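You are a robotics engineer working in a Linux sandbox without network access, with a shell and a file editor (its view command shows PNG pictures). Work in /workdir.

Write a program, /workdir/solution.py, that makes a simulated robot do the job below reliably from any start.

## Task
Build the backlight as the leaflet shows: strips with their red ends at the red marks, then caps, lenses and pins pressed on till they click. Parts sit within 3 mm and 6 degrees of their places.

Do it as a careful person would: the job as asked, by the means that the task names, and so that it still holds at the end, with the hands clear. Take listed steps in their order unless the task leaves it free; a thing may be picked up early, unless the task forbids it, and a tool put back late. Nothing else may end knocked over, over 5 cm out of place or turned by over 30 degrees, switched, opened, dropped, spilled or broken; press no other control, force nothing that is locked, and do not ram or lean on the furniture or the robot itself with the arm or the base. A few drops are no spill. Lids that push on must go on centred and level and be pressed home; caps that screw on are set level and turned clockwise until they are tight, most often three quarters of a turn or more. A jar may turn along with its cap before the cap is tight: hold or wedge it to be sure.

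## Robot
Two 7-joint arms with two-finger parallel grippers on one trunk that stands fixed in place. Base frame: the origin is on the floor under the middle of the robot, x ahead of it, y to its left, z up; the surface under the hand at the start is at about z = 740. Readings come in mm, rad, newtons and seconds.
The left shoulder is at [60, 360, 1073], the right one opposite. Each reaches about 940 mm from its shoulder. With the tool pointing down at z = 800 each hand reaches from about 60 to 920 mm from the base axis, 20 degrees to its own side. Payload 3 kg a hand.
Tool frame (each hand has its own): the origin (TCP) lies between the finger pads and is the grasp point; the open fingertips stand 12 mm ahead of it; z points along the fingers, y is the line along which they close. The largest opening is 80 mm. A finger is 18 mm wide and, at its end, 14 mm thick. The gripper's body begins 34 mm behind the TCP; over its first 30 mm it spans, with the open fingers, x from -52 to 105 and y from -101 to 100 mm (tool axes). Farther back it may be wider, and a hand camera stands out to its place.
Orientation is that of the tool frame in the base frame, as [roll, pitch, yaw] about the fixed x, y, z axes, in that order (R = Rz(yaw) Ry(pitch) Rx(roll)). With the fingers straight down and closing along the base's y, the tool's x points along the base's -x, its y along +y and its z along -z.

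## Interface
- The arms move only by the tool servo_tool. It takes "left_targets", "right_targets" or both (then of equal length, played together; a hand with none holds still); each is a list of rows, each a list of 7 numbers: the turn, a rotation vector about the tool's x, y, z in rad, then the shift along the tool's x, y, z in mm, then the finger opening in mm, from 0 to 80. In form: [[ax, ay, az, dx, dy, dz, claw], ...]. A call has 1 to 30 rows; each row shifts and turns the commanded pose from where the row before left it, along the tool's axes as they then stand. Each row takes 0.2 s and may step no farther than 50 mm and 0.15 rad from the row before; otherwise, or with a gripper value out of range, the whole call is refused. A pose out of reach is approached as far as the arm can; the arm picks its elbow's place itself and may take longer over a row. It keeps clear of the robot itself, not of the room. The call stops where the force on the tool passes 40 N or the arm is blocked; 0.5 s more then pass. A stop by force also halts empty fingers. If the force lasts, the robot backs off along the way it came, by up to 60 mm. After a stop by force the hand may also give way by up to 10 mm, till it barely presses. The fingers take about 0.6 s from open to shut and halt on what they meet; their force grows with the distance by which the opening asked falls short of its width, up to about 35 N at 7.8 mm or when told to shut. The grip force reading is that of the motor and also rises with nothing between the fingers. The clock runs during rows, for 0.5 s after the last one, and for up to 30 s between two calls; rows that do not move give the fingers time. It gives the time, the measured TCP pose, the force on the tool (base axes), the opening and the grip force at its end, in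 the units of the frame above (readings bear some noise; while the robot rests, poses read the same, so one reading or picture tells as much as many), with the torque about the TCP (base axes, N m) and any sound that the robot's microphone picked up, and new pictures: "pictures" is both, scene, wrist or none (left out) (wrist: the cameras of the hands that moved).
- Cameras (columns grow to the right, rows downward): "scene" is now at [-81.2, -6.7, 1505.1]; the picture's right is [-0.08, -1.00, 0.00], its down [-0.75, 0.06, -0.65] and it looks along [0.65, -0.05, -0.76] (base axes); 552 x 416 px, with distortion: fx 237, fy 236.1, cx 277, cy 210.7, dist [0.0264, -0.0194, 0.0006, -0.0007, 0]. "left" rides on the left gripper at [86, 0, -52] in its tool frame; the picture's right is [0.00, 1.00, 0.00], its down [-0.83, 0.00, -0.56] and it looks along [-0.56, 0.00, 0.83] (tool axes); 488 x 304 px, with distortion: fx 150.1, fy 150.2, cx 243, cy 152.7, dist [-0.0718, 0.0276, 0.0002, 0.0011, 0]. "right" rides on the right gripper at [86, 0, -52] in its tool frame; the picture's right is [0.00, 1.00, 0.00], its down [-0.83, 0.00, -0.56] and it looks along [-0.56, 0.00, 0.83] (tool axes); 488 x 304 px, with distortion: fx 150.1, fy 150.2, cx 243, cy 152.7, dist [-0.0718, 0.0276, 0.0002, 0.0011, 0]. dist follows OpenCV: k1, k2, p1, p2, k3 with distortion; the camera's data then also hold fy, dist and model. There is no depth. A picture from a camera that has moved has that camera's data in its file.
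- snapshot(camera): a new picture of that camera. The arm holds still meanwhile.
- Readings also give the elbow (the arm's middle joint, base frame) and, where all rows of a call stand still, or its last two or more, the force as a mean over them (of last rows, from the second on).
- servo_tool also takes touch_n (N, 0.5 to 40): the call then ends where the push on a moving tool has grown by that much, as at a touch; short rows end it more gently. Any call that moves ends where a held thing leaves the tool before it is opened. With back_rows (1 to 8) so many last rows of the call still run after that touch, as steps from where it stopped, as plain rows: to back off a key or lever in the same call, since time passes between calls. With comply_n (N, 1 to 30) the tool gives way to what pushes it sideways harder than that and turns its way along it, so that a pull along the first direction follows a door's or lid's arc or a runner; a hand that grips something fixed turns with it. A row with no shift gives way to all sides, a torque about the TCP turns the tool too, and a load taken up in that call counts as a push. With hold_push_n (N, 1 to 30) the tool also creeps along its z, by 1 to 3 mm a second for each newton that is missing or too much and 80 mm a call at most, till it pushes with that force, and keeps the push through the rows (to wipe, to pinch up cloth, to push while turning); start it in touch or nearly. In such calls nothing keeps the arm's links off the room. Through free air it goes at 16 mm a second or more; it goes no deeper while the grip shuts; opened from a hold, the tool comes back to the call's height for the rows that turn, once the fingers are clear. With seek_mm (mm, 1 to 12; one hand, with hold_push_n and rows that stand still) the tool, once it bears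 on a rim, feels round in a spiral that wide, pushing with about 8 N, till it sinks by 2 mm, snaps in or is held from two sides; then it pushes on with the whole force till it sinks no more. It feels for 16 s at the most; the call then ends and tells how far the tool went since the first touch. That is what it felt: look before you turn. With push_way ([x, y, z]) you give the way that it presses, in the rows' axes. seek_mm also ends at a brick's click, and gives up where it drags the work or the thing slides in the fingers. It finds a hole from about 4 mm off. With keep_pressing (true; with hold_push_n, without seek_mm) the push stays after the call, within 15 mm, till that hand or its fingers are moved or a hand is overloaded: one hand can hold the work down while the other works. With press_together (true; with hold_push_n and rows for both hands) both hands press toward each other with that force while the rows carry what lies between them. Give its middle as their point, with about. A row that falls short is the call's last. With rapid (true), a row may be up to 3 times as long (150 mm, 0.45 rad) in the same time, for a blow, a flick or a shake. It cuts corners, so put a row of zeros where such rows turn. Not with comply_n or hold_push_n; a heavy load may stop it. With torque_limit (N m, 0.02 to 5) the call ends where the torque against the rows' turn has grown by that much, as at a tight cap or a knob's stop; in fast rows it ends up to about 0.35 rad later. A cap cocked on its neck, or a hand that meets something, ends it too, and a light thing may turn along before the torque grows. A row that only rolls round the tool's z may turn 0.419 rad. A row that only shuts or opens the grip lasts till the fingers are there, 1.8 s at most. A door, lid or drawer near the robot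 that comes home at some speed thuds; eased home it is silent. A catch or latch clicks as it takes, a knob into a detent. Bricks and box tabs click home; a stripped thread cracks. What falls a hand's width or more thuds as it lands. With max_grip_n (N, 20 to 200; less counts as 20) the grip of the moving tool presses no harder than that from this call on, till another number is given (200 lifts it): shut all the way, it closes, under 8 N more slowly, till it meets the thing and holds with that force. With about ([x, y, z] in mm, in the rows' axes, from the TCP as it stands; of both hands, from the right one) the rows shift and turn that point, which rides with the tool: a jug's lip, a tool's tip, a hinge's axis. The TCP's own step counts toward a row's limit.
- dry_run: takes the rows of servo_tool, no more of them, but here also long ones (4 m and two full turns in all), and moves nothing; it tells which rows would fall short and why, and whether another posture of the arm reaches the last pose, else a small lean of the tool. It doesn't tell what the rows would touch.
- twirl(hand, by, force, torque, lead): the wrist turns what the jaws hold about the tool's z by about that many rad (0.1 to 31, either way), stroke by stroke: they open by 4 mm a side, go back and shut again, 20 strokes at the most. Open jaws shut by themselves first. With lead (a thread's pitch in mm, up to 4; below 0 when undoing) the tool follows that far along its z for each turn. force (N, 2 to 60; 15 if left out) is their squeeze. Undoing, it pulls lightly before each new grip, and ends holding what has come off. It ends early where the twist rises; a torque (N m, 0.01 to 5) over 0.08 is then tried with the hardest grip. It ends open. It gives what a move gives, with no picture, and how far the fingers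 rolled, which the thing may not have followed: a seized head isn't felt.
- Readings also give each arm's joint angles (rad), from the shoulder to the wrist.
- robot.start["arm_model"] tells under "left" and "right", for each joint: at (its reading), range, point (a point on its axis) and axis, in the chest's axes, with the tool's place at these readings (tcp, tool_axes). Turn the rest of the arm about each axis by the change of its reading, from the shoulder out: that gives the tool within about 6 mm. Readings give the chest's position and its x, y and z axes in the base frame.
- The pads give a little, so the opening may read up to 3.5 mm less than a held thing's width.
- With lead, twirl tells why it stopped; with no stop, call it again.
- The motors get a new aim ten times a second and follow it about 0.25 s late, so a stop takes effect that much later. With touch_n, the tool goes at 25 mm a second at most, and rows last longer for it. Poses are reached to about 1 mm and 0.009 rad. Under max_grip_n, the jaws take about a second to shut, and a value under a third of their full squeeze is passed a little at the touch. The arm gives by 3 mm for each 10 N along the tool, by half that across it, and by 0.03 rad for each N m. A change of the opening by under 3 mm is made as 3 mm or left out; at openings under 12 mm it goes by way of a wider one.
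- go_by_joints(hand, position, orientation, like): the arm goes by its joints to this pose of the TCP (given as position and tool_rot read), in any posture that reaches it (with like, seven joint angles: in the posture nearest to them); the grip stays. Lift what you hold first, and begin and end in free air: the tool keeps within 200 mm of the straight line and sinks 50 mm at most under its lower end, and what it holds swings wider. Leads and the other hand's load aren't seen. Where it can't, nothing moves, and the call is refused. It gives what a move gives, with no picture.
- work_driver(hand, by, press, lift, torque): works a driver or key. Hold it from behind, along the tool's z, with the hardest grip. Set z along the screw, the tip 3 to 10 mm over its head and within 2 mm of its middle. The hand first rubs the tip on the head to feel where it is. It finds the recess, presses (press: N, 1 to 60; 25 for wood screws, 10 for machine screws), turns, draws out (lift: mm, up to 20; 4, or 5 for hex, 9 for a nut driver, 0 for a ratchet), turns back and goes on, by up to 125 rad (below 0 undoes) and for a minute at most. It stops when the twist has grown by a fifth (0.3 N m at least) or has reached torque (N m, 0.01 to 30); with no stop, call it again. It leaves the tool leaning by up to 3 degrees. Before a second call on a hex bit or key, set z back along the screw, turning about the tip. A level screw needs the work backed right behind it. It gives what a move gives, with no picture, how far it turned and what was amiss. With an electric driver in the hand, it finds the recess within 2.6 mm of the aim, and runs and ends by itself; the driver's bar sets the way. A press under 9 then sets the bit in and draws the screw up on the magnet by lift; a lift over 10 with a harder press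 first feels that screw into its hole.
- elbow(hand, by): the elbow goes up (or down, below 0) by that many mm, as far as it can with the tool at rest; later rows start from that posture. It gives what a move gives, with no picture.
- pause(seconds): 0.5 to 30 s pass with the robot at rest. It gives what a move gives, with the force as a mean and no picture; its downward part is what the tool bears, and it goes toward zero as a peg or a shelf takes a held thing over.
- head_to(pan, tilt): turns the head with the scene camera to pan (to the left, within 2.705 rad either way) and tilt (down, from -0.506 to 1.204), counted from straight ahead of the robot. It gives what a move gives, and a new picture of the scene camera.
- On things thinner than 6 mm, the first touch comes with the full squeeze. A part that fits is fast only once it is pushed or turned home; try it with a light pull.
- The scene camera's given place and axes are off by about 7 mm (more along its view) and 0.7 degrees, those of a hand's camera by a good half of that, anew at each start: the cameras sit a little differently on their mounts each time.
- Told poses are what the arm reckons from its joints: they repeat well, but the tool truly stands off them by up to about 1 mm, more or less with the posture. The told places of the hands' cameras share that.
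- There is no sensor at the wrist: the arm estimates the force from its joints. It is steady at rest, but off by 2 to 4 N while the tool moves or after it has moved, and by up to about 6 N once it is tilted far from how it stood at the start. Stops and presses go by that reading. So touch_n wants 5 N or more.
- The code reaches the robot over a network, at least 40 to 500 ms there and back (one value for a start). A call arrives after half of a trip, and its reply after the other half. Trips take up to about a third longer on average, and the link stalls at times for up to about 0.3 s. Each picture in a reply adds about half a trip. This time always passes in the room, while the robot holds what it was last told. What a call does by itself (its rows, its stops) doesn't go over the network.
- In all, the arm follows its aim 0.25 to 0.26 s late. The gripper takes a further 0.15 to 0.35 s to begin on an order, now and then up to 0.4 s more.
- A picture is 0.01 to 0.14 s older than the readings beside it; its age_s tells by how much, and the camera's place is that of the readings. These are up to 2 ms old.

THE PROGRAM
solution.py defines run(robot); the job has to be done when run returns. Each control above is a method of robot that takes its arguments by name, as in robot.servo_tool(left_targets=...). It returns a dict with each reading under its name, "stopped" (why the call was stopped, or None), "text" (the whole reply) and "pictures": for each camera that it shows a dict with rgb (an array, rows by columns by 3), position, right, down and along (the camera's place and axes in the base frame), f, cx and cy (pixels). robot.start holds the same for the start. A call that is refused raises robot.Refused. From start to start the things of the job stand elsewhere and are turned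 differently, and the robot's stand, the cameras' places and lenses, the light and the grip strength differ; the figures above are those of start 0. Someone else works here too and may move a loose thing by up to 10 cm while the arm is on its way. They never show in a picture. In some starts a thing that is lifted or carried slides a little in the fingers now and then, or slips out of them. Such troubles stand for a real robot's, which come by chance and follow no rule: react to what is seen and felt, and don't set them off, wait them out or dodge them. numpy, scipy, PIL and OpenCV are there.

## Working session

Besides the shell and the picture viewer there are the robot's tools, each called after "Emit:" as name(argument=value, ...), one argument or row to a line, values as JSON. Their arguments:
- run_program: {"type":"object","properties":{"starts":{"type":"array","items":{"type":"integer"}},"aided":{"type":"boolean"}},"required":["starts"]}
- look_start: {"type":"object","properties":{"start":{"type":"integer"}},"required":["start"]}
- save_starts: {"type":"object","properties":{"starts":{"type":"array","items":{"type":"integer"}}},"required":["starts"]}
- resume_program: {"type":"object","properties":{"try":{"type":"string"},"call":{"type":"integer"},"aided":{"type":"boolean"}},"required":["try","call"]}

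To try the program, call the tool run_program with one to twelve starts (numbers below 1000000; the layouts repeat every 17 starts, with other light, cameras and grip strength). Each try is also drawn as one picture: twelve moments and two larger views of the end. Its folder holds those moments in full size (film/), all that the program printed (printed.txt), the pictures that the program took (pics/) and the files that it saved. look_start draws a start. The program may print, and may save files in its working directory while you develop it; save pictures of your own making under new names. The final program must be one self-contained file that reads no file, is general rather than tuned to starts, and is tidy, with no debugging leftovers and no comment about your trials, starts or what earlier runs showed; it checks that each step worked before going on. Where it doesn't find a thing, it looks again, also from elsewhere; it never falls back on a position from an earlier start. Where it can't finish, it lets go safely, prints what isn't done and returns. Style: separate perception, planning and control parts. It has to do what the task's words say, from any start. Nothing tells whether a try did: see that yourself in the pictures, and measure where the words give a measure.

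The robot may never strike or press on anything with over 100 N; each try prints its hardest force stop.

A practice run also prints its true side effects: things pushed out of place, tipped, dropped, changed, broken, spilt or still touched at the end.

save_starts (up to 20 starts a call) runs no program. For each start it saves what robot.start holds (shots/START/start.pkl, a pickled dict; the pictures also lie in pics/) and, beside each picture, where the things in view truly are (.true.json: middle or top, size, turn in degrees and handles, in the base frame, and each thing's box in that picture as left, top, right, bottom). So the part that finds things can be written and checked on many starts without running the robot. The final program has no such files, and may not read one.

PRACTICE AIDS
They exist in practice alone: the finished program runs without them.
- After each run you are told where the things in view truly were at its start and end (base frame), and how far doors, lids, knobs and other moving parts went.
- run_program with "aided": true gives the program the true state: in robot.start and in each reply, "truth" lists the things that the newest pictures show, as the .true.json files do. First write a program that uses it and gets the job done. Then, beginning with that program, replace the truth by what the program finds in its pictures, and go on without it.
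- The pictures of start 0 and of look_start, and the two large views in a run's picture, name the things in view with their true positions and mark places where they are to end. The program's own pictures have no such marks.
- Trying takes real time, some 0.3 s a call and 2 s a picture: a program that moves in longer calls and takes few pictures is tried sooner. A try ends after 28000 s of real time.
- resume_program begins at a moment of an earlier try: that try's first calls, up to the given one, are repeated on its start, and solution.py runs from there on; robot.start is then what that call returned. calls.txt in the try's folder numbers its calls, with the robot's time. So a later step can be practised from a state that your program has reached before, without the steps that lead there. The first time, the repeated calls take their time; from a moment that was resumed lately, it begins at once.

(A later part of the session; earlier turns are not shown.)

```bash
cd /workdir; cat src/e_job.py
```

```text
# =============================================================================
# The job
# =============================================================================

class Job:
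    """Works through the leaflet's steps; after a setback it takes stock and goes on."""

    STAGES = (None, CAP, LENS, PIN)
    PATIENCE = 11
    HOVER = 22.0
    CLOSE_LOOK = 125.0

    def __init__(self, robot):
        self.scene = Scene()
        self.arms = {side: Arm(robot, side) for side in ("left", "right")}
        self.surveys = 0
        self.attempts = []

    def build(self):
        if self.persevere(self.get_ready, lambda: all(arm.optics.calibrated for arm in self.arms.values())):
            all(self.finish_stage(kind) for kind in self.STAGES)

    def persevere(self, step, done, limit=PATIENCE):
        """Repeats a step until done() holds, taking stock after each setback; returns whether it came to hold."""
        setbacks, upset = 0, False
        for _ in range(3 * limit):
            if done() or setbacks > limit:
                break
            try:
                if upset:
                    self.take_stock()
                upset = False
                step()
            except TROUBLES as setback:
                print(f"Trying again: {setback}.")
                setbacks, upset = setbacks + 1, True
                self.get_clear()
        return done()

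    def finish_stage(self, kind):
        for _ in range(3):
            while self.scene.open_seats(kind):
                count = len(self.scene.open_seats(kind))
                if not self.persevere(lambda: self.advance(kind), lambda: len(self.scene.open_seats(kind)) < count):
                    return False
            if self.confirm(kind):
                return True
        return False

    def advance(self, kind):
        """One pick, unless a hand is loaded already, and one put."""
        if not any(arm.load for arm in self.arms.values()):
            if kind:
                self.fetch_part(kind)
            else:
                self.fetch_strip()
        for arm in self.arms.values():
            if arm.load and not arm.load.transfer.seating:
                self.set_down(arm)
            elif arm.load and arm.load.part:
                self.seat_part(arm)
            elif arm.load:
                self.lay_strip(arm)

    # Getting about

    def plan(self, without=None):
        return Planner(self.scene, self.arms, without)

    def way(self, arm, goal):
        """A route to the goal, with the other arm out of the way."""
        for other in self.arms.values():
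            if other is not arm:
                self.park(other)
        return self.route(arm, goal)

    def route(self, arm, goal):
        load = arm.load_points
        if arm.load and not arm.load.part:
            load = np.vstack([load, load + 15 * UP])
        route = goal and self.plan().route(arm.side, goal, load)
        if not route:
            raise Setback(f"the {arm.side} arm finds no way")
        return route

    def park(self, arm):
        parking = self.plan().parking(arm.side)
        if np.linalg.norm(arm.pose.position - parking.position) > 20:
            arm.travel(self.route(arm, parking))

    def look_at(self, arm, point, distance=CLOSE_LOOK, slant=0.0, yaws=Planner.YAWS):
        _, pose = self.plan().look(arm.side, point, distance, slant, yaws)
        return arm.look(self.way(arm, pose))

    def nearest_arm(self, point):
        plan = self.plan()
        return min(self.arms.values(), key=lambda arm: plan.look(arm.side, point, self.CLOSE_LOOK)[0]
                   + apart(point, arm.reach.shoulder) / 100)

    def get_clear(self):
        """Lifts the hands out of the work."""
        for arm in self.arms.values():
            with contextlib.suppress(Setback):
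                if arm.pose.position[2] < self.scene.table + 120:
                    arm.rise(45)
                    arm.move(arm.reach.within(arm.pose, 640), rest=1)

    def wind_up(self):
        """Lets go of what is still held, clears the hands and tells what isn't done."""
        for step in (self.let_go, self.park):
            for arm in self.arms.values():
                try:
                    step(arm)
                except TROUBLES as setback:
                    print(f"While clearing up: {setback}.")
                    self.get_clear()
        undone = [str(seat) for seat in self.scene.seats if not seat.filled]
        print("Not done: " + ", ".join(undone) if undone else "The backlight is built.")

    def let_go(self, arm):
        """Puts a load back where it came from."""
        if arm.load:
            transfer = arm.load.transfer
            arm.travel(self.way(arm, transfer.pick.raised(self.HOVER)))
            arm.lower(transfer.pick, beyond=1)
            arm.release(transfer.opening)

    # Taking stock

    def overlook(self, arm):
        return [arm.look(self.way(arm, pose), claw=None if arm.load else 30)
                for pose in self.plan().stations(arm.side, self.surveys)]

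    def take_stock(self):
        """Surveys the whole table, each time from other places; returns each arm's views."""
        views = {}
        for side, arm in self.arms.items():
            views[side] = self.overlook(arm)
            if not arm.optics.calibrated:
                balance_colours(views[side], self.scene.table)
        self.surveys += 1
        self.scene.survey(views["left"] + views["right"])
        if "chassis" not in self.scene.furniture:
            raise Setback("the chassis is not in sight")
        return views

    def get_ready(self):
        """Finds everything, feels for the table's height and calibrates the hand cameras on the chassis."""
        views = self.take_stock()
        self.feel_table(self.arms["right"])
        for side in ("right", "left"):
            arm = self.arms[side]
            views[side] += [arm.look(self.way(arm, pose), claw=50) for pose in self.plan().calibration_looks(side)]
            chassis = calibrate(views[side], Frame.level((*self.scene.chassis.origin[:2], self.scene.table),
                                                         self.scene.chassis.yaw))
            if chassis is None:
                raise Setback(f"the {side} camera's views of the chassis don't agree")
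        self.scene.survey(views["left"] + views["right"])

    def feel_table(self, arm):
        touch = self.plan().probe(arm.side)
        arm.travel(self.way(arm, touch and touch.raised(25)), claw=13)
        height = arm.lower(touch, beyond=15, pace=2)
        arm.rise(30)
        if abs(height) > 14:
            raise Setback("the table is not where it was expected")
        self.scene.table += height

    def track_chassis(self, view):
        """The chassis' frame, from a view that shows much of it."""
        chassis = self.scene.track_chassis(view, 18)
        if chassis is None:
            raise Setback("the chassis is not where it was")
        return chassis

    def hover(self, arm, pose):
        """Goes to a pose over the chassis; returns the view from there and the chassis' frame as this arm sees it."""
        view = arm.look(self.way(arm, pose))
        chassis = self.scene.track_chassis(view)
        if chassis is None:
            chassis = self.track_chassis(self.look_at(arm, self.scene.chassis.origin, 200))
            view = arm.look(self.way(arm, pose))
        return view, chassis

    def confirm(self, kind):
        """Looks over the seats of one kind; those that two views show to be empty count as open again."""
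        seats = [seat for seat in self.scene.seats if seat.kind is kind]
        unseen, suspects = list(seats), []

        def look():
            again = unseen[0] in suspects
            point = self.scene.chassis(unseen[0].point * (1 if again else (0.8, 0.5, 1)))
            view = self.look_at(self.nearest_arm(point), point, 160 if again else 200)
            self.track_chassis(view)
            for seat in [seat for seat in unseen if apart(self.scene.chassis(seat.point), view.camera.origin) < 170]:
                filled = self.scene.shows_filled(view, seat)
                if filled or filled is not None and seat in suspects:
                    seat.filled = bool(filled)
                    unseen.remove(seat)
                elif filled is not None:
                    suspects.append(seat)

        self.persevere(look, lambda: not unseen, 3)
        return all(seat.filled for seat in seats)

    def tried(self, point):
        return sum(apart(point, other) < 15 for other in self.attempts)

    # Strips

    def choose_strip(self):
        """The strip to take next, with the way to take it; what lies on top or over the chassis goes first."""
        def rank(strip):
            in_the_way = self.scene.over_chassis(strip(np.vstack(STRIP_PIECES))).any()
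            return (self.tried(strip.origin) + 3 * self.scene.buried(strip) - 2 * in_the_way,
                    apart(strip.origin, self.scene.chassis.origin))

        for strip in sorted(self.scene.strips, key=rank):
            transfer = self.plan(strip).strip_transfer(strip)
            if transfer:
                return strip, transfer
        raise Setback("no strip that can be taken is in sight")

    def fetch_strip(self):
        strip, transfer = self.choose_strip()
        self.attempts.append(strip.origin)
        arm = self.arms[transfer.side]
        view = arm.look(self.way(arm, transfer.pick.raised(30)), claw=transfer.opening)
        seen = fit_strip([view], strip, (3, 3, 1, 0.02, 0.01, 0.02))
        if seen is None:
            raise Setback("a strip is not where it was")
        transfer.pick = self.plan().laying(arm.side, transfer.hold, seen)
        arm.take(None, transfer)
        self.scene.forget(strip)

    def aim_strip(self, arm, view, place):
        """The pose that brings the strip in the hand, as a view shows it, to a place."""
        hold = strip_in_hand(view, arm.load.hold)
        if hold is None:
            self.let_go(arm)
            raise Setback("the strip has shifted in the hand")
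        arm.load.hold = hold
        return self.plan().laying(arm.side, hold, place)

    def lay_strip(self, arm):
        width = arm.load.transfer.width
        _, choice = self.plan().rib(arm.side, arm.load.hold, width)
        if choice is None:
            self.let_go(arm)
            raise Setback("no rib can be reached with the strip")
        seat, put = choice
        view, chassis = self.hover(arm, put.raised(50))
        view = arm.look([self.aim_strip(arm, view, chassis @ Frame(seat.point)).raised(20)])
        chassis = self.scene.track_chassis(view) or chassis
        put = self.aim_strip(arm, view, chassis @ Frame(seat.point))
        if arm.feel_in(put, ON_STUDS) is None:
            raise Setback("the strip did not go over its studs")
        arm.ease_off()
        arm.release(width + 6)
        view = self.look_at(arm, self.scene.chassis(seat.point), 170)
        seat.filled = True
        self.track_chassis(view)
        if not self.scene.shows_filled(view, seat):
            seat.filled = False
            raise Setback("the strip does not lie flat on its rib")

    # Caps, lenses and pins

    def choose_part(self, kind):
        """The most promising part; from afar a lens and a pin may be taken for each other."""
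        def doubt(part):
            return (self.tried(part.centre) + 1.5 * (part.kind is not kind) + 0.5 * (not part.upright)
                    + self.scene.over_chassis(part.centre) + 2 * (part.quality < 0.7))

        parts = [part for part in self.scene.parts if part.kind is kind
                 or CAP not in (kind, part.kind) and not self.tried(part.centre)]
        if not parts:
            raise Setback(f"no loose {kind.name} is in sight")
        return min(parts, key=lambda part: (doubt(part), apart(part.centre, self.scene.chassis.origin)))

    def examine(self, views, part):
        """Replaces a part in the scene by what these close views show."""
        self.scene.forget(part)
        ground = self.scene.ground()
        views = [view for view in views if view.overlooks(part, ground)] or views
        sightings = self.scene.identify(views, part, 6)
        best = max(sighting.part.quality for sighting in sightings)
        sightings = [sighting for sighting in sightings if sighting.part.quality > max(0.35, best / 2)]
        if not sightings or len(sightings) < len(views) and best < 0.8 and not self.scene.over_chassis(part.centre):
            raise Setback(f"a {part.kind.name} is not where it was")
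        part = self.scene.settle(sightings, ground)
        self.scene.parts.append(part)
        return part

    def inspect(self, arm, part):
        """Looks closely at a part and its neighbours; returns the part, or None if it is gone, and the views."""
        views = [self.look_at(arm, part.centre)]
        if self.scene.over_chassis(part.centre, 25):
            self.scene.track_chassis(views[0])
        self.scene.review(views[0], part.centre, 50)
        near = [other for other in self.scene.parts
                if (other.kind is CAP) == (part.kind is CAP) and apart(other.centre, part.centre) < 30]
        if not near:
            return None, views
        part = min(near, key=lambda other: apart(other.centre, part.centre))
        if not (part.upright or part.inverted) or self.scene.over_chassis(part.centre):
            yaws = part.yaw + (np.pi / 2 if part.kind is PIN else 0) + vec(0, -20, 20, 180, 160, 200) * DEG
            plan = self.plan()
            pose = (plan.look(arm.side, part.centre, 110, 30 * DEG, yaws)[1]
                    or plan.look(arm.side, part.centre, 110, 30 * DEG)[1])
            if pose:
                views.append(arm.look(self.way(arm, pose)))
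                part = self.examine(views, part)
        return part, views

    def fetch_part(self, kind):
        part = self.choose_part(kind)
        self.attempts.append(part.centre)
        part, views = self.inspect(self.nearest_arm(part.centre), part)
        for _ in range(3):
            if part is None or part.kind is not kind or self.press_home(part):
                return
            transfer = self.plan(part).part_transfer(part)
            if transfer is None:
                self.draw_out(part)
                return
            arm, planned = self.arms[transfer.side], part
            if views[0].optics is not arm.optics:
                views = [self.look_at(arm, part.centre)]
            hover = arm.look(self.way(arm, transfer.pick.raised(self.HOVER)), claw=transfer.opening)
            part = self.examine(views + [hover], part)
            if (part.kind is kind and np.linalg.norm(part.centre - planned.centre) < 2
                    and part.frame.axis @ planned.frame.axis > np.cos(8 * DEG)):
                break
            views.append(hover)
        else:
            raise Setback(f"the views of a {kind.name} don't agree")
        transfer.pick = transfer.pick.moved(part.centre - planned.centre)
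        arm.take(part, transfer)
        self.scene.forget(part)
        if self.scene.over_chassis(part.centre):
            self.lift_out(arm, self.scene.chassis_in(hover))
        self.attempts = [point for point in self.attempts if apart(point, part.centre) > 15]

    def lift_out(self, arm, chassis):
        """Lifts a part out of the chassis, which is light; puts it back if the chassis comes along."""
        part, transfer = arm.load.part, arm.load.transfer
        if part.kind is PIN and not self.scene.ground().clears(part.frame([SPIKE_TIP]), 1, 0):
            arm.move(arm.pose.moved(-4 * heading(part.yaw)), pace=4)
        now = self.scene.chassis_in(arm.look([arm.pose.raised(self.HOVER)]))
        if chassis and not (now and np.linalg.norm(now.origin - chassis.origin) < 5):
            arm.lower(transfer.pick)
            arm.release(transfer.opening)
            raise Setback(f"the chassis came along with a {part.kind.name}")

    def draw_out(self, part):
        """Moves a part that the fingers can't get round."""
        choice = self.plan(part).drag(part)
        if choice is None:
            raise Setback(f"a {part.kind.name} can't be taken")
        side, start, end = choice
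        arm = self.arms[side]
        arm.travel(self.way(arm, start.raised(self.HOVER)), claw=0)
        arm.drag(start, end)
        part.centre = part.centre + 0.7 * (end.position - start.position)

    def press_home(self, part):
        """Presses a part that was left standing on its seat; returns whether it is home now."""
        seat = self.scene.seat_under(part)
        if seat is None:
            return False
        arm = self.nearest_arm(part.centre)
        put = self.plan(part).over_seat(arm.side, seat)
        _, chassis = self.hover(arm, put and put.raised(self.HOVER + 10))
        arm.clicked = False
        seat.filled = self.press_from_above(arm, part.kind, chassis(seat.point))
        if seat.filled:
            self.scene.forget(part)
        return seat.filled

    def seat_part(self, arm):
        part, grip, transfer = arm.load.part, arm.load.hold.origin, arm.load.transfer
        _, choice = self.plan().seat(arm.side, part.kind, grip, transfer.put_lean)
        if choice is None:
            transfer.seating = False
            raise Setback(f"no seat can be reached with the {part.kind.name}")
        seat, put = choice
        transfer.seating = False
        place = self.scene.locate(*self.hover(arm, put.raised(self.HOVER)), seat)
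        if place is None:
            raise Setback(f"the seat of the {seat} is covered")
        put = arm.feel_in(Pose.placing(grip, place, put.yaw, put.lean), ON_SEAT[part.kind])
        if put is None:
            raise Setback(f"the {part.kind.name} did not go onto its seat")
        arm.press(ON_SEAT[part.kind].push, put.raised(-0.8))
        arm.ease_off()
        centre = arm.tool(grip) - arm.height_over(put) * UP
        arm.release(transfer.width + 8)
        seat.filled = arm.clicked or self.press_from_above(arm, part.kind, centre)
        if not seat.filled:
            raise Setback(f"the {part.kind.name} did not click")

    def press_from_above(self, arm, kind, centre):
        """Presses a part home with the fingertips, which stay apart for a pin's spike; returns whether it is home."""
        home = self.plan().pressing(arm.side, centre + kind.half_height * UP)
        arm.travel([home.raised(self.HOVER)], claw=8.5 if kind is PIN else 0)
        arm.lower(home)
        arm.press(45, home.raised(-3))
        all_the_way = arm.force[2] > 35 and abs(arm.height_over(home)) < 0.6
        arm.ease_off()
        arm.rise(30)
        return arm.clicked or all_the_way

    def set_down(self, arm):
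        """Puts a part down in its new attitude, on a place that a look has shown to be free."""
        part, transfer = arm.load.part, arm.load.transfer
        _, choice = self.plan().place(arm.side, part, arm.load.hold, transfer.put_lean)
        if choice is None:
            self.let_go(arm)
            raise Setback(f"there is no place for the {part.kind.name}")
        place, put = choice
        view = self.look_at(arm, place)
        self.scene.review(view, place, 50)
        in_holder = place[2] > self.scene.table + 1
        seen = find_hole(view, place) if in_holder else place
        if seen is None or not (in_holder or is_table(view.colours(place + ring(15, 0))).mean() > 0.7):
            raise Setback(f"the place for the {part.kind.name} is not free")
        put = put.moved(seen - place)
        arm.travel(self.way(arm, put.raised(self.HOVER)))
        if not in_holder:
            arm.lower(put, beyond=0.5)
        elif arm.feel_in(put, IN_HOLDER) is None:
            self.let_go(arm)
            raise Setback("the pin did not go into the holder")
        part = Part.at(part.kind, arm.tool @ arm.load.hold)
        arm.release(transfer.width + 12)
        self.scene.parts.append(replace(part, centre=seen + part.clearance * UP))


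def run(robot):
    job = Job(robot)
    try:
        job.build()
    finally:
        job.wind_up()
```

```bash
cd /workdir; cat src/d_arm.py; cat src/b4_scene.py
```

```text
# =============================================================================
# Control
# =============================================================================

class Setback(Exception):
    """A step did not work; the job takes stock and tries again."""


# A picture that can't be made sense of counts as a setback, too.
TROUBLES = (Setback, ValueError, cv2.error)


@dataclass(frozen=True)
class Fitting:
    """How a load is felt into its place, in tries that lie stride apart.

    It has found the way in once force has sunk it to entry above the place,
    or by give below a touch close to that.  push then presses it home.
    """
    entry: float
    force: float
    stride: float
    give: float = np.inf
    push: float = 0.0


ON_STUDS = Fitting(2.0, 9, 0.9)
IN_HOLDER = Fitting(3.3, 5, 1.4)
ON_SEAT = {CAP: Fitting(3.0, 13, 1.2, push=27), LENS: Fitting(2.2, 13, 1.2, push=27),
           PIN: Fitting(4.8, 14, 1.2, give=0.45, push=21)}


@dataclass
class Load:
    """What a hand holds: a strip (part None) or a part, with its frame in the tool's."""
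    part: Part
    hold: Frame
    transfer: Transfer

    @property
    def points(self):
        return self.hold(np.vstack(self.part.kind.pieces if self.part else STRIP_PIECES))


class Arm:
    """One arm: turns routes of poses into rows and keeps its latest readings."""

    LONGEST_ROW = 47.0
    WIDEST_TURN = 0.14
    SETTLING_ROWS = 3
    PRESS_STEP, GIVE_SIDEWAYS, OUTWARD_CREEP = 2.0, 0.08, 0.08
    SEARCH = ((0, 0), (1, 0), (-1, 0), (0, 1), (0, -1), (2, 0), (-2, 0), (1, 1), (-1, -1), (1, -1), (-1, 1))

    def __init__(self, robot, side):
        self.robot, self.side = robot, side
        self.optics, self.reach = Optics(), Reach(robot.start, side)
        self.reading = robot.start
        self.claw = min(self.opening, 80.0)
        self.load = None
        self.clicked = False
        self._start_afresh()

    @property
    def tool(self):
        turn = Rotation.from_euler("xyz", self.reading[f"{self.side}_tool_rot"])
        return Frame(self.reading[f"{self.side}_position"], turn.as_matrix())

    @property
    def opening(self):
        return float(self.reading[f"{self.side}_opening"])

    @property
    def force(self):
        return vec(*self.reading[f"{self.side}_contact_force"])

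    @property
    def stands(self):
        """Where the tool is, as against where it was sent."""
        return Pose.near(self.tool, self.pose.yaw)

    @property
    def load_points(self):
        return self.load.points if self.load else np.zeros((0, 3))

    def _start_afresh(self):
        """After a stop, the next rows start from where the tool stands."""
        self.aim = self.tool
        roll = self.reach.mirror * self.reading[f"{self.side}_joint angles"][6]
        self.pose = Pose.near(self.aim, self.reach.outward(self.aim.origin) + roll)

    def _order(self, control, **arguments):
        try:
            self.reading = control(**arguments)
        except self.robot.Refused as refusal:
            self._start_afresh()
            raise Setback(f"an order to the {self.side} arm was refused: {refusal}") from refusal

    def move(self, *route, claw=None, pace=LONGEST_ROW, rest=0, pictures=None, **options):
        """Follows the route and then rests for some rows; returns why it stopped, or None."""
        self.claw = self.claw if claw is None else float(np.clip(claw, 0, 80))
        steps, here = [], self.pose
        for goal in route:
            if not np.allclose([*goal.position, goal.yaw, goal.lean], [*here.position, here.yaw, here.lean],
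                               rtol=0, atol=1e-4):
                steps += here.steps_to(goal, pace, self.WIDEST_TURN)
                here = goal
        steps += [None] * max(rest, not steps)
        for first in range(0, len(steps), 30):
            rows = []
            for pose in steps[first:first + 30]:
                row = Frame() if pose is None else self.aim.inverse() @ pose.frame
                rows.append([*Rotation.from_matrix(row.axes).as_rotvec().tolist(), *row.origin.tolist(), self.claw])
                if pose is not None:
                    self.aim, self.pose = pose.frame, pose
            if pictures and first + 30 >= len(steps):
                options["pictures"] = pictures
            self._order(self.robot.servo_tool, **{f"{self.side}_targets": rows}, **options)
            stopped = self.reading["stopped"] or ("out of reach" if "out of reach" in self.reading["text"] else None)
            heard = str(self.reading.get("heard"))
            self.clicked = (self.clicked or "snap" in heard or "click" in heard) and "pop" not in heard
            if stopped:
                self._start_afresh()
            if self.load and self.opening < 3:
                self.load = None
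                raise Setback(f"the {self.side} hand lost its load")
            if stopped:
                return stopped
        return None

    def travel(self, route, **options):
        """Follows a route through free air and makes sure that the tool has arrived."""
        for _ in range(3):
            if len(route) > 1 and self.reach.swivel(self.tool, self.reading[f"{self.side}_elbow"]) > 25 * DEG:
                self._order(self.robot.elbow, hand=self.side, by=300)
            stopped = self.move(*route, rest=self.SETTLING_ROWS, **options)
            if stopped and stopped != "out of reach":
                raise Setback(f"the {self.side} arm stopped on its way: {stopped}")
            miss = route[-1].frame.inverse() @ self.tool
            if np.linalg.norm(miss.origin) < 2.5 and Rotation.from_matrix(miss.axes).magnitude() < 0.025:
                return
            if np.linalg.norm(miss.origin) > 25:
                break
            self.move(rest=self.SETTLING_ROWS)
            self._start_afresh()
            route = route[-1:]
        raise Setback(f"the {self.side} arm did not arrive")

    def look(self, route, **options):
        """Follows a route and returns the hand camera's view from its end."""
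        self.travel(route, pictures="wrist", **options)
        pictures = self.reading["pictures"]
        if self.side not in pictures:
            pictures = self.robot.snapshot(camera=self.side)["pictures"]
        return View(pictures[self.side], self.optics, self.tool, self.opening, self.load_points)

    def rise(self, height):
        """Goes straight up, out of any touch."""
        self.move(self.pose.raised(height), pace=20, rest=self.SETTLING_ROWS)
        self._start_afresh()

    def lower(self, goal, beyond=0.0, pace=4.0):
        """Goes down to the goal, or that far beyond it, unless it touches first.

        The way is corrected by what the tool now stands off its aim, and ends
        in a straight descent.  Returns how far above the goal the tool ends.
        """
        stands = self.stands
        aim = Pose(goal.position + self.pose.position - stands.position,
                   goal.yaw + self.pose.yaw - stands.yaw, goal.lean + self.pose.lean - stands.lean)
        above = aim.raised(0.7 * max(0.0, self.pose.position[2] - aim.position[2]))
        stopped = self.move(above, aim.raised(-beyond), pace=pace, rest=1, touch_n=6)
        # The force reading drifts while the tool moves, so an early stop is tried once more.
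        if stopped and self.height_over(goal) > 3:
            self.move(self.pose.raised(-self.height_over(goal) - beyond), pace=0.75 * pace, rest=1, touch_n=6)
        return self.height_over(goal)

    def height_over(self, pose):
        return self.tool.origin[2] - pose.position[2]

    def take(self, part, transfer):
        """From above the pick, goes down and shuts the fingers on a part or a strip."""
        if self.lower(transfer.pick, transfer.spare) > 2:
            raise Setback("the fingers met something on their way down")
        hold = Frame(self.tool.inverse()(transfer.pick.position) * (1, 0, 1)) @ transfer.hold
        self.move(claw=0, rest=2)
        if not (transfer.width - 4.5 if transfer.seating else 3) < self.opening < transfer.width + 1:
            self.release(transfer.opening)
            raise Setback("the fingers did not find what was seen")
        self.load = Load(part, hold, transfer)

    def release(self, opening):
        self.load = None
        self.move(claw=opening, rest=1)
        self.rise(30)

    def press(self, force, floor):
        """From a touch, presses straight down until it clicks, the push has that force or the tool is at floor.

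        The arm tends outward as it presses, so it is held back and gives way to what it feels from the side.
        """
        inward = -self.OUTWARD_CREEP * heading(self.reach.outward(self.pose.position))
        for _ in range(14):
            if self.clicked or self.force[2] >= force or self.height_over(floor) < 0:
                return
            aside = self.GIVE_SIDEWAYS * self.force * (1, 1, 0)
            if self.move(self.pose.moved(self.PRESS_STEP * (inward - UP) + aside)):
                return

    def ease_off(self):
        """Takes back the push."""
        self.move(self.stands, pace=8, rest=1)

    def drag(self, start, end):
        """From above start, sets the fingertips on a part and draws it along."""
        self.lower(start, beyond=4)
        self.move(self.pose.moved(end.position - start.position), pace=4, rest=1, hold_push_n=6)
        self.rise(30)

    def feel_in(self, put, fitting):
        """Sets the load down at put and round about it; returns the pose at which it went in, or None."""
        self.clicked = False
        for x, y in self.SEARCH:
            goal = put.moved(fitting.stride * rotation(0, 0, put.yaw) @ vec(x, y, 0))
            touch = min(self.lower(goal, beyond=1), fitting.entry + 2)
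            sunk = goal.raised(max(fitting.entry, touch - fitting.give))
            self.press(fitting.force, sunk)
            if self.clicked or self.height_over(sunk) < 0:
                return goal
            self.ease_off()
            self.rise(6)
        return None


# =============================================================================
# Perception: what is known to be where
# =============================================================================

class Relief:
    """The height of some things on the table, on a grid of 1 mm."""

    CORNER, SIZE = vec(100, -900), (1100, 1800)

    def __init__(self, table, pieces):
        """Each convex piece counts as high as its highest point."""
        self.table = table
        self.heights = np.full(self.SIZE[::-1], table, np.float32)
        self.widened = {}
        for points in sorted(pieces, key=lambda piece: piece[:, 2].max()):
            hull = cv2.convexHull(np.round(points[:, :2] - self.CORNER).astype(np.int32))
            cv2.fillConvexPoly(self.heights, hull, max(table, float(points[:, 2].max())))

    def under(self, points, room=0):
        """The greatest height within room of each point."""
        if room not in self.widened:
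            disc = cv2.getStructuringElement(cv2.MORPH_ELLIPSE if room < 8 else cv2.MORPH_RECT, (2 * room + 1,) * 2)
            self.widened[room] = cv2.dilate(self.heights, disc)
        cells = np.clip(np.round(points[..., :2] - self.CORNER), 0, vec(*self.SIZE) - 1).astype(int)
        return self.widened[room][cells[..., 1], cells[..., 0]]

    def clears(self, points, room, headroom):
        return bool((points[:, 2] - self.under(points, room)).min() >= headroom)


@dataclass(eq=False)
class Seat:
    """A place in the chassis for a strip (kind None) or a part: where its origin belongs."""
    kind: Kind
    point: np.ndarray
    filled: bool = False

    def __str__(self):
        return f"{self.kind.name if self.kind else 'strip'} at ({self.point[0]:.0f}, {self.point[1]:.0f})"


class Scene:
    """The things on the table as last seen, and which seats are filled."""

    def __init__(self):
        self.table = NOMINAL_TABLE
        self.furniture, self.strips, self.parts = {}, [], []
        self.bare_table = self.table_edge = None
        self.seats = (
            [Seat(None, vec(0, y, LAID_STRIP_HEIGHT)) for y in RIB_ROWS]
            + [Seat(kind, vec(x, y, LAID_STRIP_HEIGHT + kind.half_height))
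               for kind, xs in ((CAP, STRIP_HOLES), (LENS, DIODES)) for y in RIB_ROWS for x in xs]
            + [Seat(PIN, vec(x, y, SOCKET_HEIGHT + PIN.half_height)) for x, y in SOCKETS])

    @property
    def chassis(self):
        return self.furniture["chassis"]

    def open_seats(self, kind):
        return [seat for seat in self.seats if seat.kind is kind and not seat.filled]

    def loose(self, kind):
        return self.strips if kind is None else [part for part in self.parts if part.kind is kind]

    def holes(self):
        """Where a pin can stand on its drum."""
        sockets = [self.chassis(seat.point) for seat in self.seats if seat.kind is PIN]
        return sockets + list(self.furniture["holder"](HOLDER_HOLES) if "holder" in self.furniture else [])

    def free_holes(self):
        return [hole for hole in self.holes() if not self.over_chassis(hole) and self.is_free(hole, PIN)]

    def is_free(self, point, kind, but=None):
        """Whether no loose part leaves too little room for one of that kind at a point."""
        return all(apart(point, part.centre) > part.kind.radius + kind.radius + 2.5
                   for part in self.parts if part is not but)

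    def seat_under(self, part):
        """The open seat on which a part stands, or None."""
        return next((seat for seat in self.open_seats(part.kind)
                     if part.upright and apart(self.chassis(seat.point), part.centre) < 2.5), None)

    def forget(self, thing):
        self.strips = [strip for strip in self.strips if strip is not thing]
        self.parts = [part for part in self.parts if part is not thing]

    def pieces(self, without=None, parts=True):
        things = [(frame, PIECES[name]) for name, frame in self.furniture.items()]
        things += [(self.chassis @ Frame(seat.point), seat.kind.pieces if seat.kind else STRIP_PIECES)
                   for seat in self.seats if seat.filled]
        things += [(strip, STRIP_PIECES) for strip in self.strips if strip is not without]
        things += [(part.frame, part.kind.pieces) for part in self.parts if parts and part is not without]
        return [frame(piece) for frame, pieces in things for piece in pieces]

    def ground(self):
        """What parts may rest on."""
        return Relief(self.table, self.pieces(parts=False))

    def survey(self, views):
        """Takes stock of everything from views that cover the table."""
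        self.furniture.update(find_furniture(views, self.table))
        if "chassis" not in self.furniture:
            return
        if not any(seat.kind and seat.filled for seat in self.seats):
            self.sort_strips(find_strips(views, self.table))
        overview = Overview(views, self.table)
        green = cv2.medianBlur((overview.votes(is_table) > 0).astype(np.uint8), 7)
        inland = cv2.erode(green, np.ones((21, 21), np.uint8), borderValue=0) > 0
        self.bare_table = overview.points[::10, ::10][inland[::10, ::10]]
        self.table_edge = cv2.convexHull(overview.points[inland][:, :2].astype(np.float32))
        unseen = [part for part in self.parts if not any(view.shows(part) for view in views)]
        self.parts = self.find_parts(views)
        self.parts += [part for part in unseen if all(apart(part.centre, other.centre) > 15 for other in self.parts)]

    def sort_strips(self, strips):
        """Tells the loose strips from those that still lie where they were laid."""
        laid = [seat for seat in self.seats if seat.kind is None and seat.filled]
        self.strips = [strip for strip in strips if all(self.strip_error(strip, seat) > 4.5 for seat in laid)]
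        for seat in laid:
            seat.filled = any(self.strip_error(strip, seat) <= 4.5 for strip in strips)

    def strip_error(self, strip, seat):
        """How far a strip's holes are from the feet of a seat's studs."""
        holes = np.array([(x, 0, 0) for x in STRIP_HOLES])
        return abs(strip(holes) - self.chassis(seat.point + holes)).max()

    def buried(self, strip):
        """Whether some other loose strip lies over a strip's place."""
        others = [other(piece) for other in self.strips if other is not strip for piece in STRIP_PIECES]
        face = strip(grid(np.arange(-STRIP_HALF[0], STRIP_HALF[0], 3), (-STRIP_HALF[1], 0, STRIP_HALF[1])))
        return bool((Relief(self.table, others).under(face) > face[..., 2] + 0.5).any())

    def over_chassis(self, points, margin=0.0):
        return (abs(self.chassis.inverse()(points)[..., :2]) < vec(*CHASSIS_HALF) + margin).all(-1)

    def inland(self, point):
        """How far a point lies from the table's edge."""
        return cv2.pointPolygonTest(self.table_edge, point[:2].tolist(), True) + 40

    def spots(self, view, ground):
        """Guesses at the blue and the pale parts in one view."""
        leaflet = [self.furniture["leaflet"](piece * (1, 1.1, 1)) for piece in PIECES["leaflet"]
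                   if "leaflet" in self.furniture]
        pale = [self.chassis(slab(CHASSIS_HALF, WALL_HEIGHT))] + [
            strip(slab(vec(*STRIP_HALF) + 3, PLUG_HEIGHT)) for strip in self.strips]
        rays = view.rays
        heights = self.table + vec(0.5, 5, 10, 15, 19, 25, 60, 120, 190, 250)
        samples = np.array([view.at_height(rays, height) for height in heights if height < view.camera.origin[2]])
        free = view.sees(samples[0], border=1)
        for kind, test, screens in ((CAP, is_blue, leaflet), (LENS, is_pale, leaflet + pale)):
            screened = (Relief(self.table, screens).under(samples, 2) > samples[..., 2]).any(0)
            for ray, pixels in view.blobs(test, rays, free & ~screened):
                path = view.at_height(ray, self.table + np.arange(40.0, 3, -1)[:, None])
                centre = path[np.argmax(path[:, 2] <= ground.under(path) + 5.5)]
                area = pixels * (np.linalg.norm(centre - view.camera.origin) / view.focal[0]) ** 2
                if pixels > 3 and 35 < area < 1500 and self.inland(centre) > 5:
                    yield Part(kind, centre)

    def strays(self, view):
        """Guesses at pale parts that have fallen into the chassis, as far as a view looks down into it."""
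        eye = view.camera.origin
        if not self.open_seats(CAP) and self.over_chassis(eye, eye[2] - self.table):
            for spot in self.backdrop(view).spots():
                if self.over_chassis(spot, -6) and unit(eye - spot)[2] > 0.72:
                    yield Part(LENS, spot)

    def review(self, view, centre, radius):
        """Brings the loose parts round a point up to date."""
        def covered(part):
            return apart(part.centre, centre) < radius and view.shows(part)

        found = self.find_parts([view], covered)
        self.parts = found + [part for part in self.parts if not covered(part)
                              and not any(self.shows_same(view, new, part) for new in found)]

    def find_parts(self, views, wanted=lambda guess: True):
        """The loose parts that the views show, each as told by the view that shows it best."""
        ground = self.ground()
        guesses = [(view, guess) for view in views for guess in (*self.spots(view, ground), *self.strays(view))
                   if wanted(guess)]
        guesses.sort(key=lambda pair: np.sum((pair[0].camera.origin - pair[1].centre) ** 2 * (3, 3, 1)))
        known = [Part(seat.kind, self.chassis(seat.point)) for seat in self.seats if seat.kind and seat.filled]
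        parts = []
        for view, guess in guesses:
            if not any(self.shows_same(view, guess, other) for other in known + parts):
                part = self.settle(self.identify([view], guess, 7), ground)
                if part.quality > 0.52 and not any(self.shows_same(view, part, other) for other in known + parts):
                    parts.append(part)
        return parts

    def identify(self, views, guess, scope):
        """What the views show within scope of a guess, as a sighting for each."""
        near = self.over_chassis(guess.centre, 20)
        patches = [Patch(view, guess, scope, self.backdrop(view) if near else None) for view in views]
        return best_sightings(patches, guess)

    def backdrop(self, view):
        if view.backdrop is None:
            details = CHASSIS_DETAILS + [piece + seat.point for seat in self.seats if seat.filled
                                         for piece in (seat.kind.pieces if seat.kind else [PLUG_PIECE])]
            details += [DIODE_PIECE + seat.point - LENS.half_height * UP
                        for seat in self.open_seats(LENS) if not self.shows_filled(view, seat)]
            details += [block((STRIP_HOLES[1], STRIP_HALF[0] + 1), (y - STRIP_HALF[1], y + STRIP_HALF[1]),
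                              LAID_STRIP_HEIGHT, FLOOR_HEIGHT) for y in RIB_ROWS if not self.open_seats(CAP)]
            view.backdrop = Backdrop(view, self.chassis_in(view) or self.chassis, details)
        return view.backdrop

    @staticmethod
    def shows_same(view, part, other):
        offset = np.cross(other.centre - part.centre, unit(part.centre - view.camera.origin))
        return (part.kind is CAP) == (other.kind is CAP) and np.linalg.norm(offset) < other.kind.radius + 6

    def settle(self, sightings, ground):
        """The part that the sightings show, at the height that suits what it rests on."""
        part = sightings[0].part
        centre = triangulate(sightings, part.centre[2], 5.0)
        supports = np.unique(ground.under(centre + np.vstack([ring(3, 0, 8), ring(0, 0, 1)])))
        on_its_peg = part.kind is PIN and part.upright and all(apart(hole, centre) > 7 for hole in self.holes())
        height = min(supports + (-PEG_TIP[2] if on_its_peg else part.clearance), key=lambda z: abs(z - centre[2]))
        crossing = min(a.ray @ b.ray for a in sightings for b in sightings) < np.cos(20 * DEG)
        doubt = 5.0 if crossing and abs(height - centre[2]) > 3 else 0.6
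        quality = np.mean([sighting.part.quality for sighting in sightings])
        return replace(part, centre=triangulate(sightings, height, doubt), quality=quality)

    def chassis_features(self, eye):
        """The outline of all that is fixed in the chassis by now."""
        laid = [seat.point for seat in self.seats if seat.kind is None and seat.filled]
        covers = [seat for seat in self.seats if seat.kind and seat.filled]
        bare_rows = [y for y in RIB_ROWS if all(point[1] != y for point in laid)]
        strip, rim = strip_outline(), rim_outline(eye)
        steep = unit(eye - rim.points)[:, 2] > 0.5
        outline = Outline.join([chassis_outline(eye, bare_rows), rim.where(steep)]
                               + [over_the_wall(replace(strip, points=strip.points + point), eye) for point in laid])
        for seat in covers:
            outline = outline.where(np.linalg.norm((outline.points - seat.point)[:, :2], axis=1) > 7)
        drums = [Outline.silhouette([seat.kind.drum + seat.point], eye, BLUE if seat.kind is CAP else ANY, spacing=2.5)
                 for seat in covers if seat.kind is not PIN]
        return Outline.join([outline] + [over_the_wall(drum, eye) for drum in drums])

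    def agreement(self, view, chassis):
        """How well a view bears out a place of the chassis, lengthwise or crosswise, whichever is less."""
        outline = self.chassis_features(chassis.inverse()(view.camera.origin))
        visible, found, _, offsets = view.find_edges(chassis(outline.points), outline, chassis.axes, 2)
        hits, lengthwise = found & (abs(offsets) < 0.9), abs(outline.tangents[:, 0]) > 0.8
        return min(hits[some].sum() / (visible[some].sum() + 4) for some in (lengthwise, ~lengthwise))

    def chassis_in(self, view, scope=6):
        """The chassis' frame as a view shows it, or None if it is not within about scope of where it was."""
        steps = np.arange(-scope, scope + 1, 6)
        shifts = sorted(grid(steps, steps).reshape(-1, 3), key=np.linalg.norm)
        best, found = 0.42, None
        for shift in shifts:
            frame, _ = fit_level([view], self.chassis_features, self.chassis @ Frame(shift), (2, 2, 0.7, 0.01),
                                 (6, 4, 2, 2))
            agreement = self.agreement(view, frame)
            if agreement > best:
                best, found = agreement, frame
            if best > 0.55:
                break
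        return found

    def track_chassis(self, view, scope=6):
        """Follows the chassis as it creeps; returns what chassis_in does."""
        frame = self.chassis_in(view, scope)
        if frame:
            self.furniture["chassis"] = Frame.level((*frame.origin[:2], self.table), frame.yaw)
        return frame

    def shows_filled(self, view, seat):
        """Whether a seat is seen to hold its part, or None if the view can't tell."""
        if seat.kind is None:
            strip = fit_strip([view], self.chassis @ Frame(seat.point), (2, 2, 3, 0.02, 0.03, 0.01))
            return strip is not None and self.strip_error(strip, seat) < 3
        top = self.chassis(seat.point + seat.kind.half_height * UP)
        if not view.sees(top + ring(12, 0, 6)).all():
            return None
        if seat.kind is CAP:
            return is_blue(view.colours(top + ring(2.5, 0, 8))).mean() > 0.7
        if seat.kind is PIN:
            return is_beige(view.colours(top + ring(4.5, 0, 12))).mean() > 0.5
        return find_diode(view, self.chassis(seat.point + DIODE_IN_LENS)) is None

    @staticmethod
    def locate(view, chassis, seat):
        """Where a seat is, or None if it is covered; strips have some play, so a lens goes by its diode."""
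        diode = chassis(seat.point + DIODE_IN_LENS)
        if seat.kind is not LENS or not view.sees(diode + ring(6, 0, 8)).all():
            return chassis(seat.point)
        seen = find_diode(view, diode)
        return None if seen is None else seen - DIODE_IN_LENS
```

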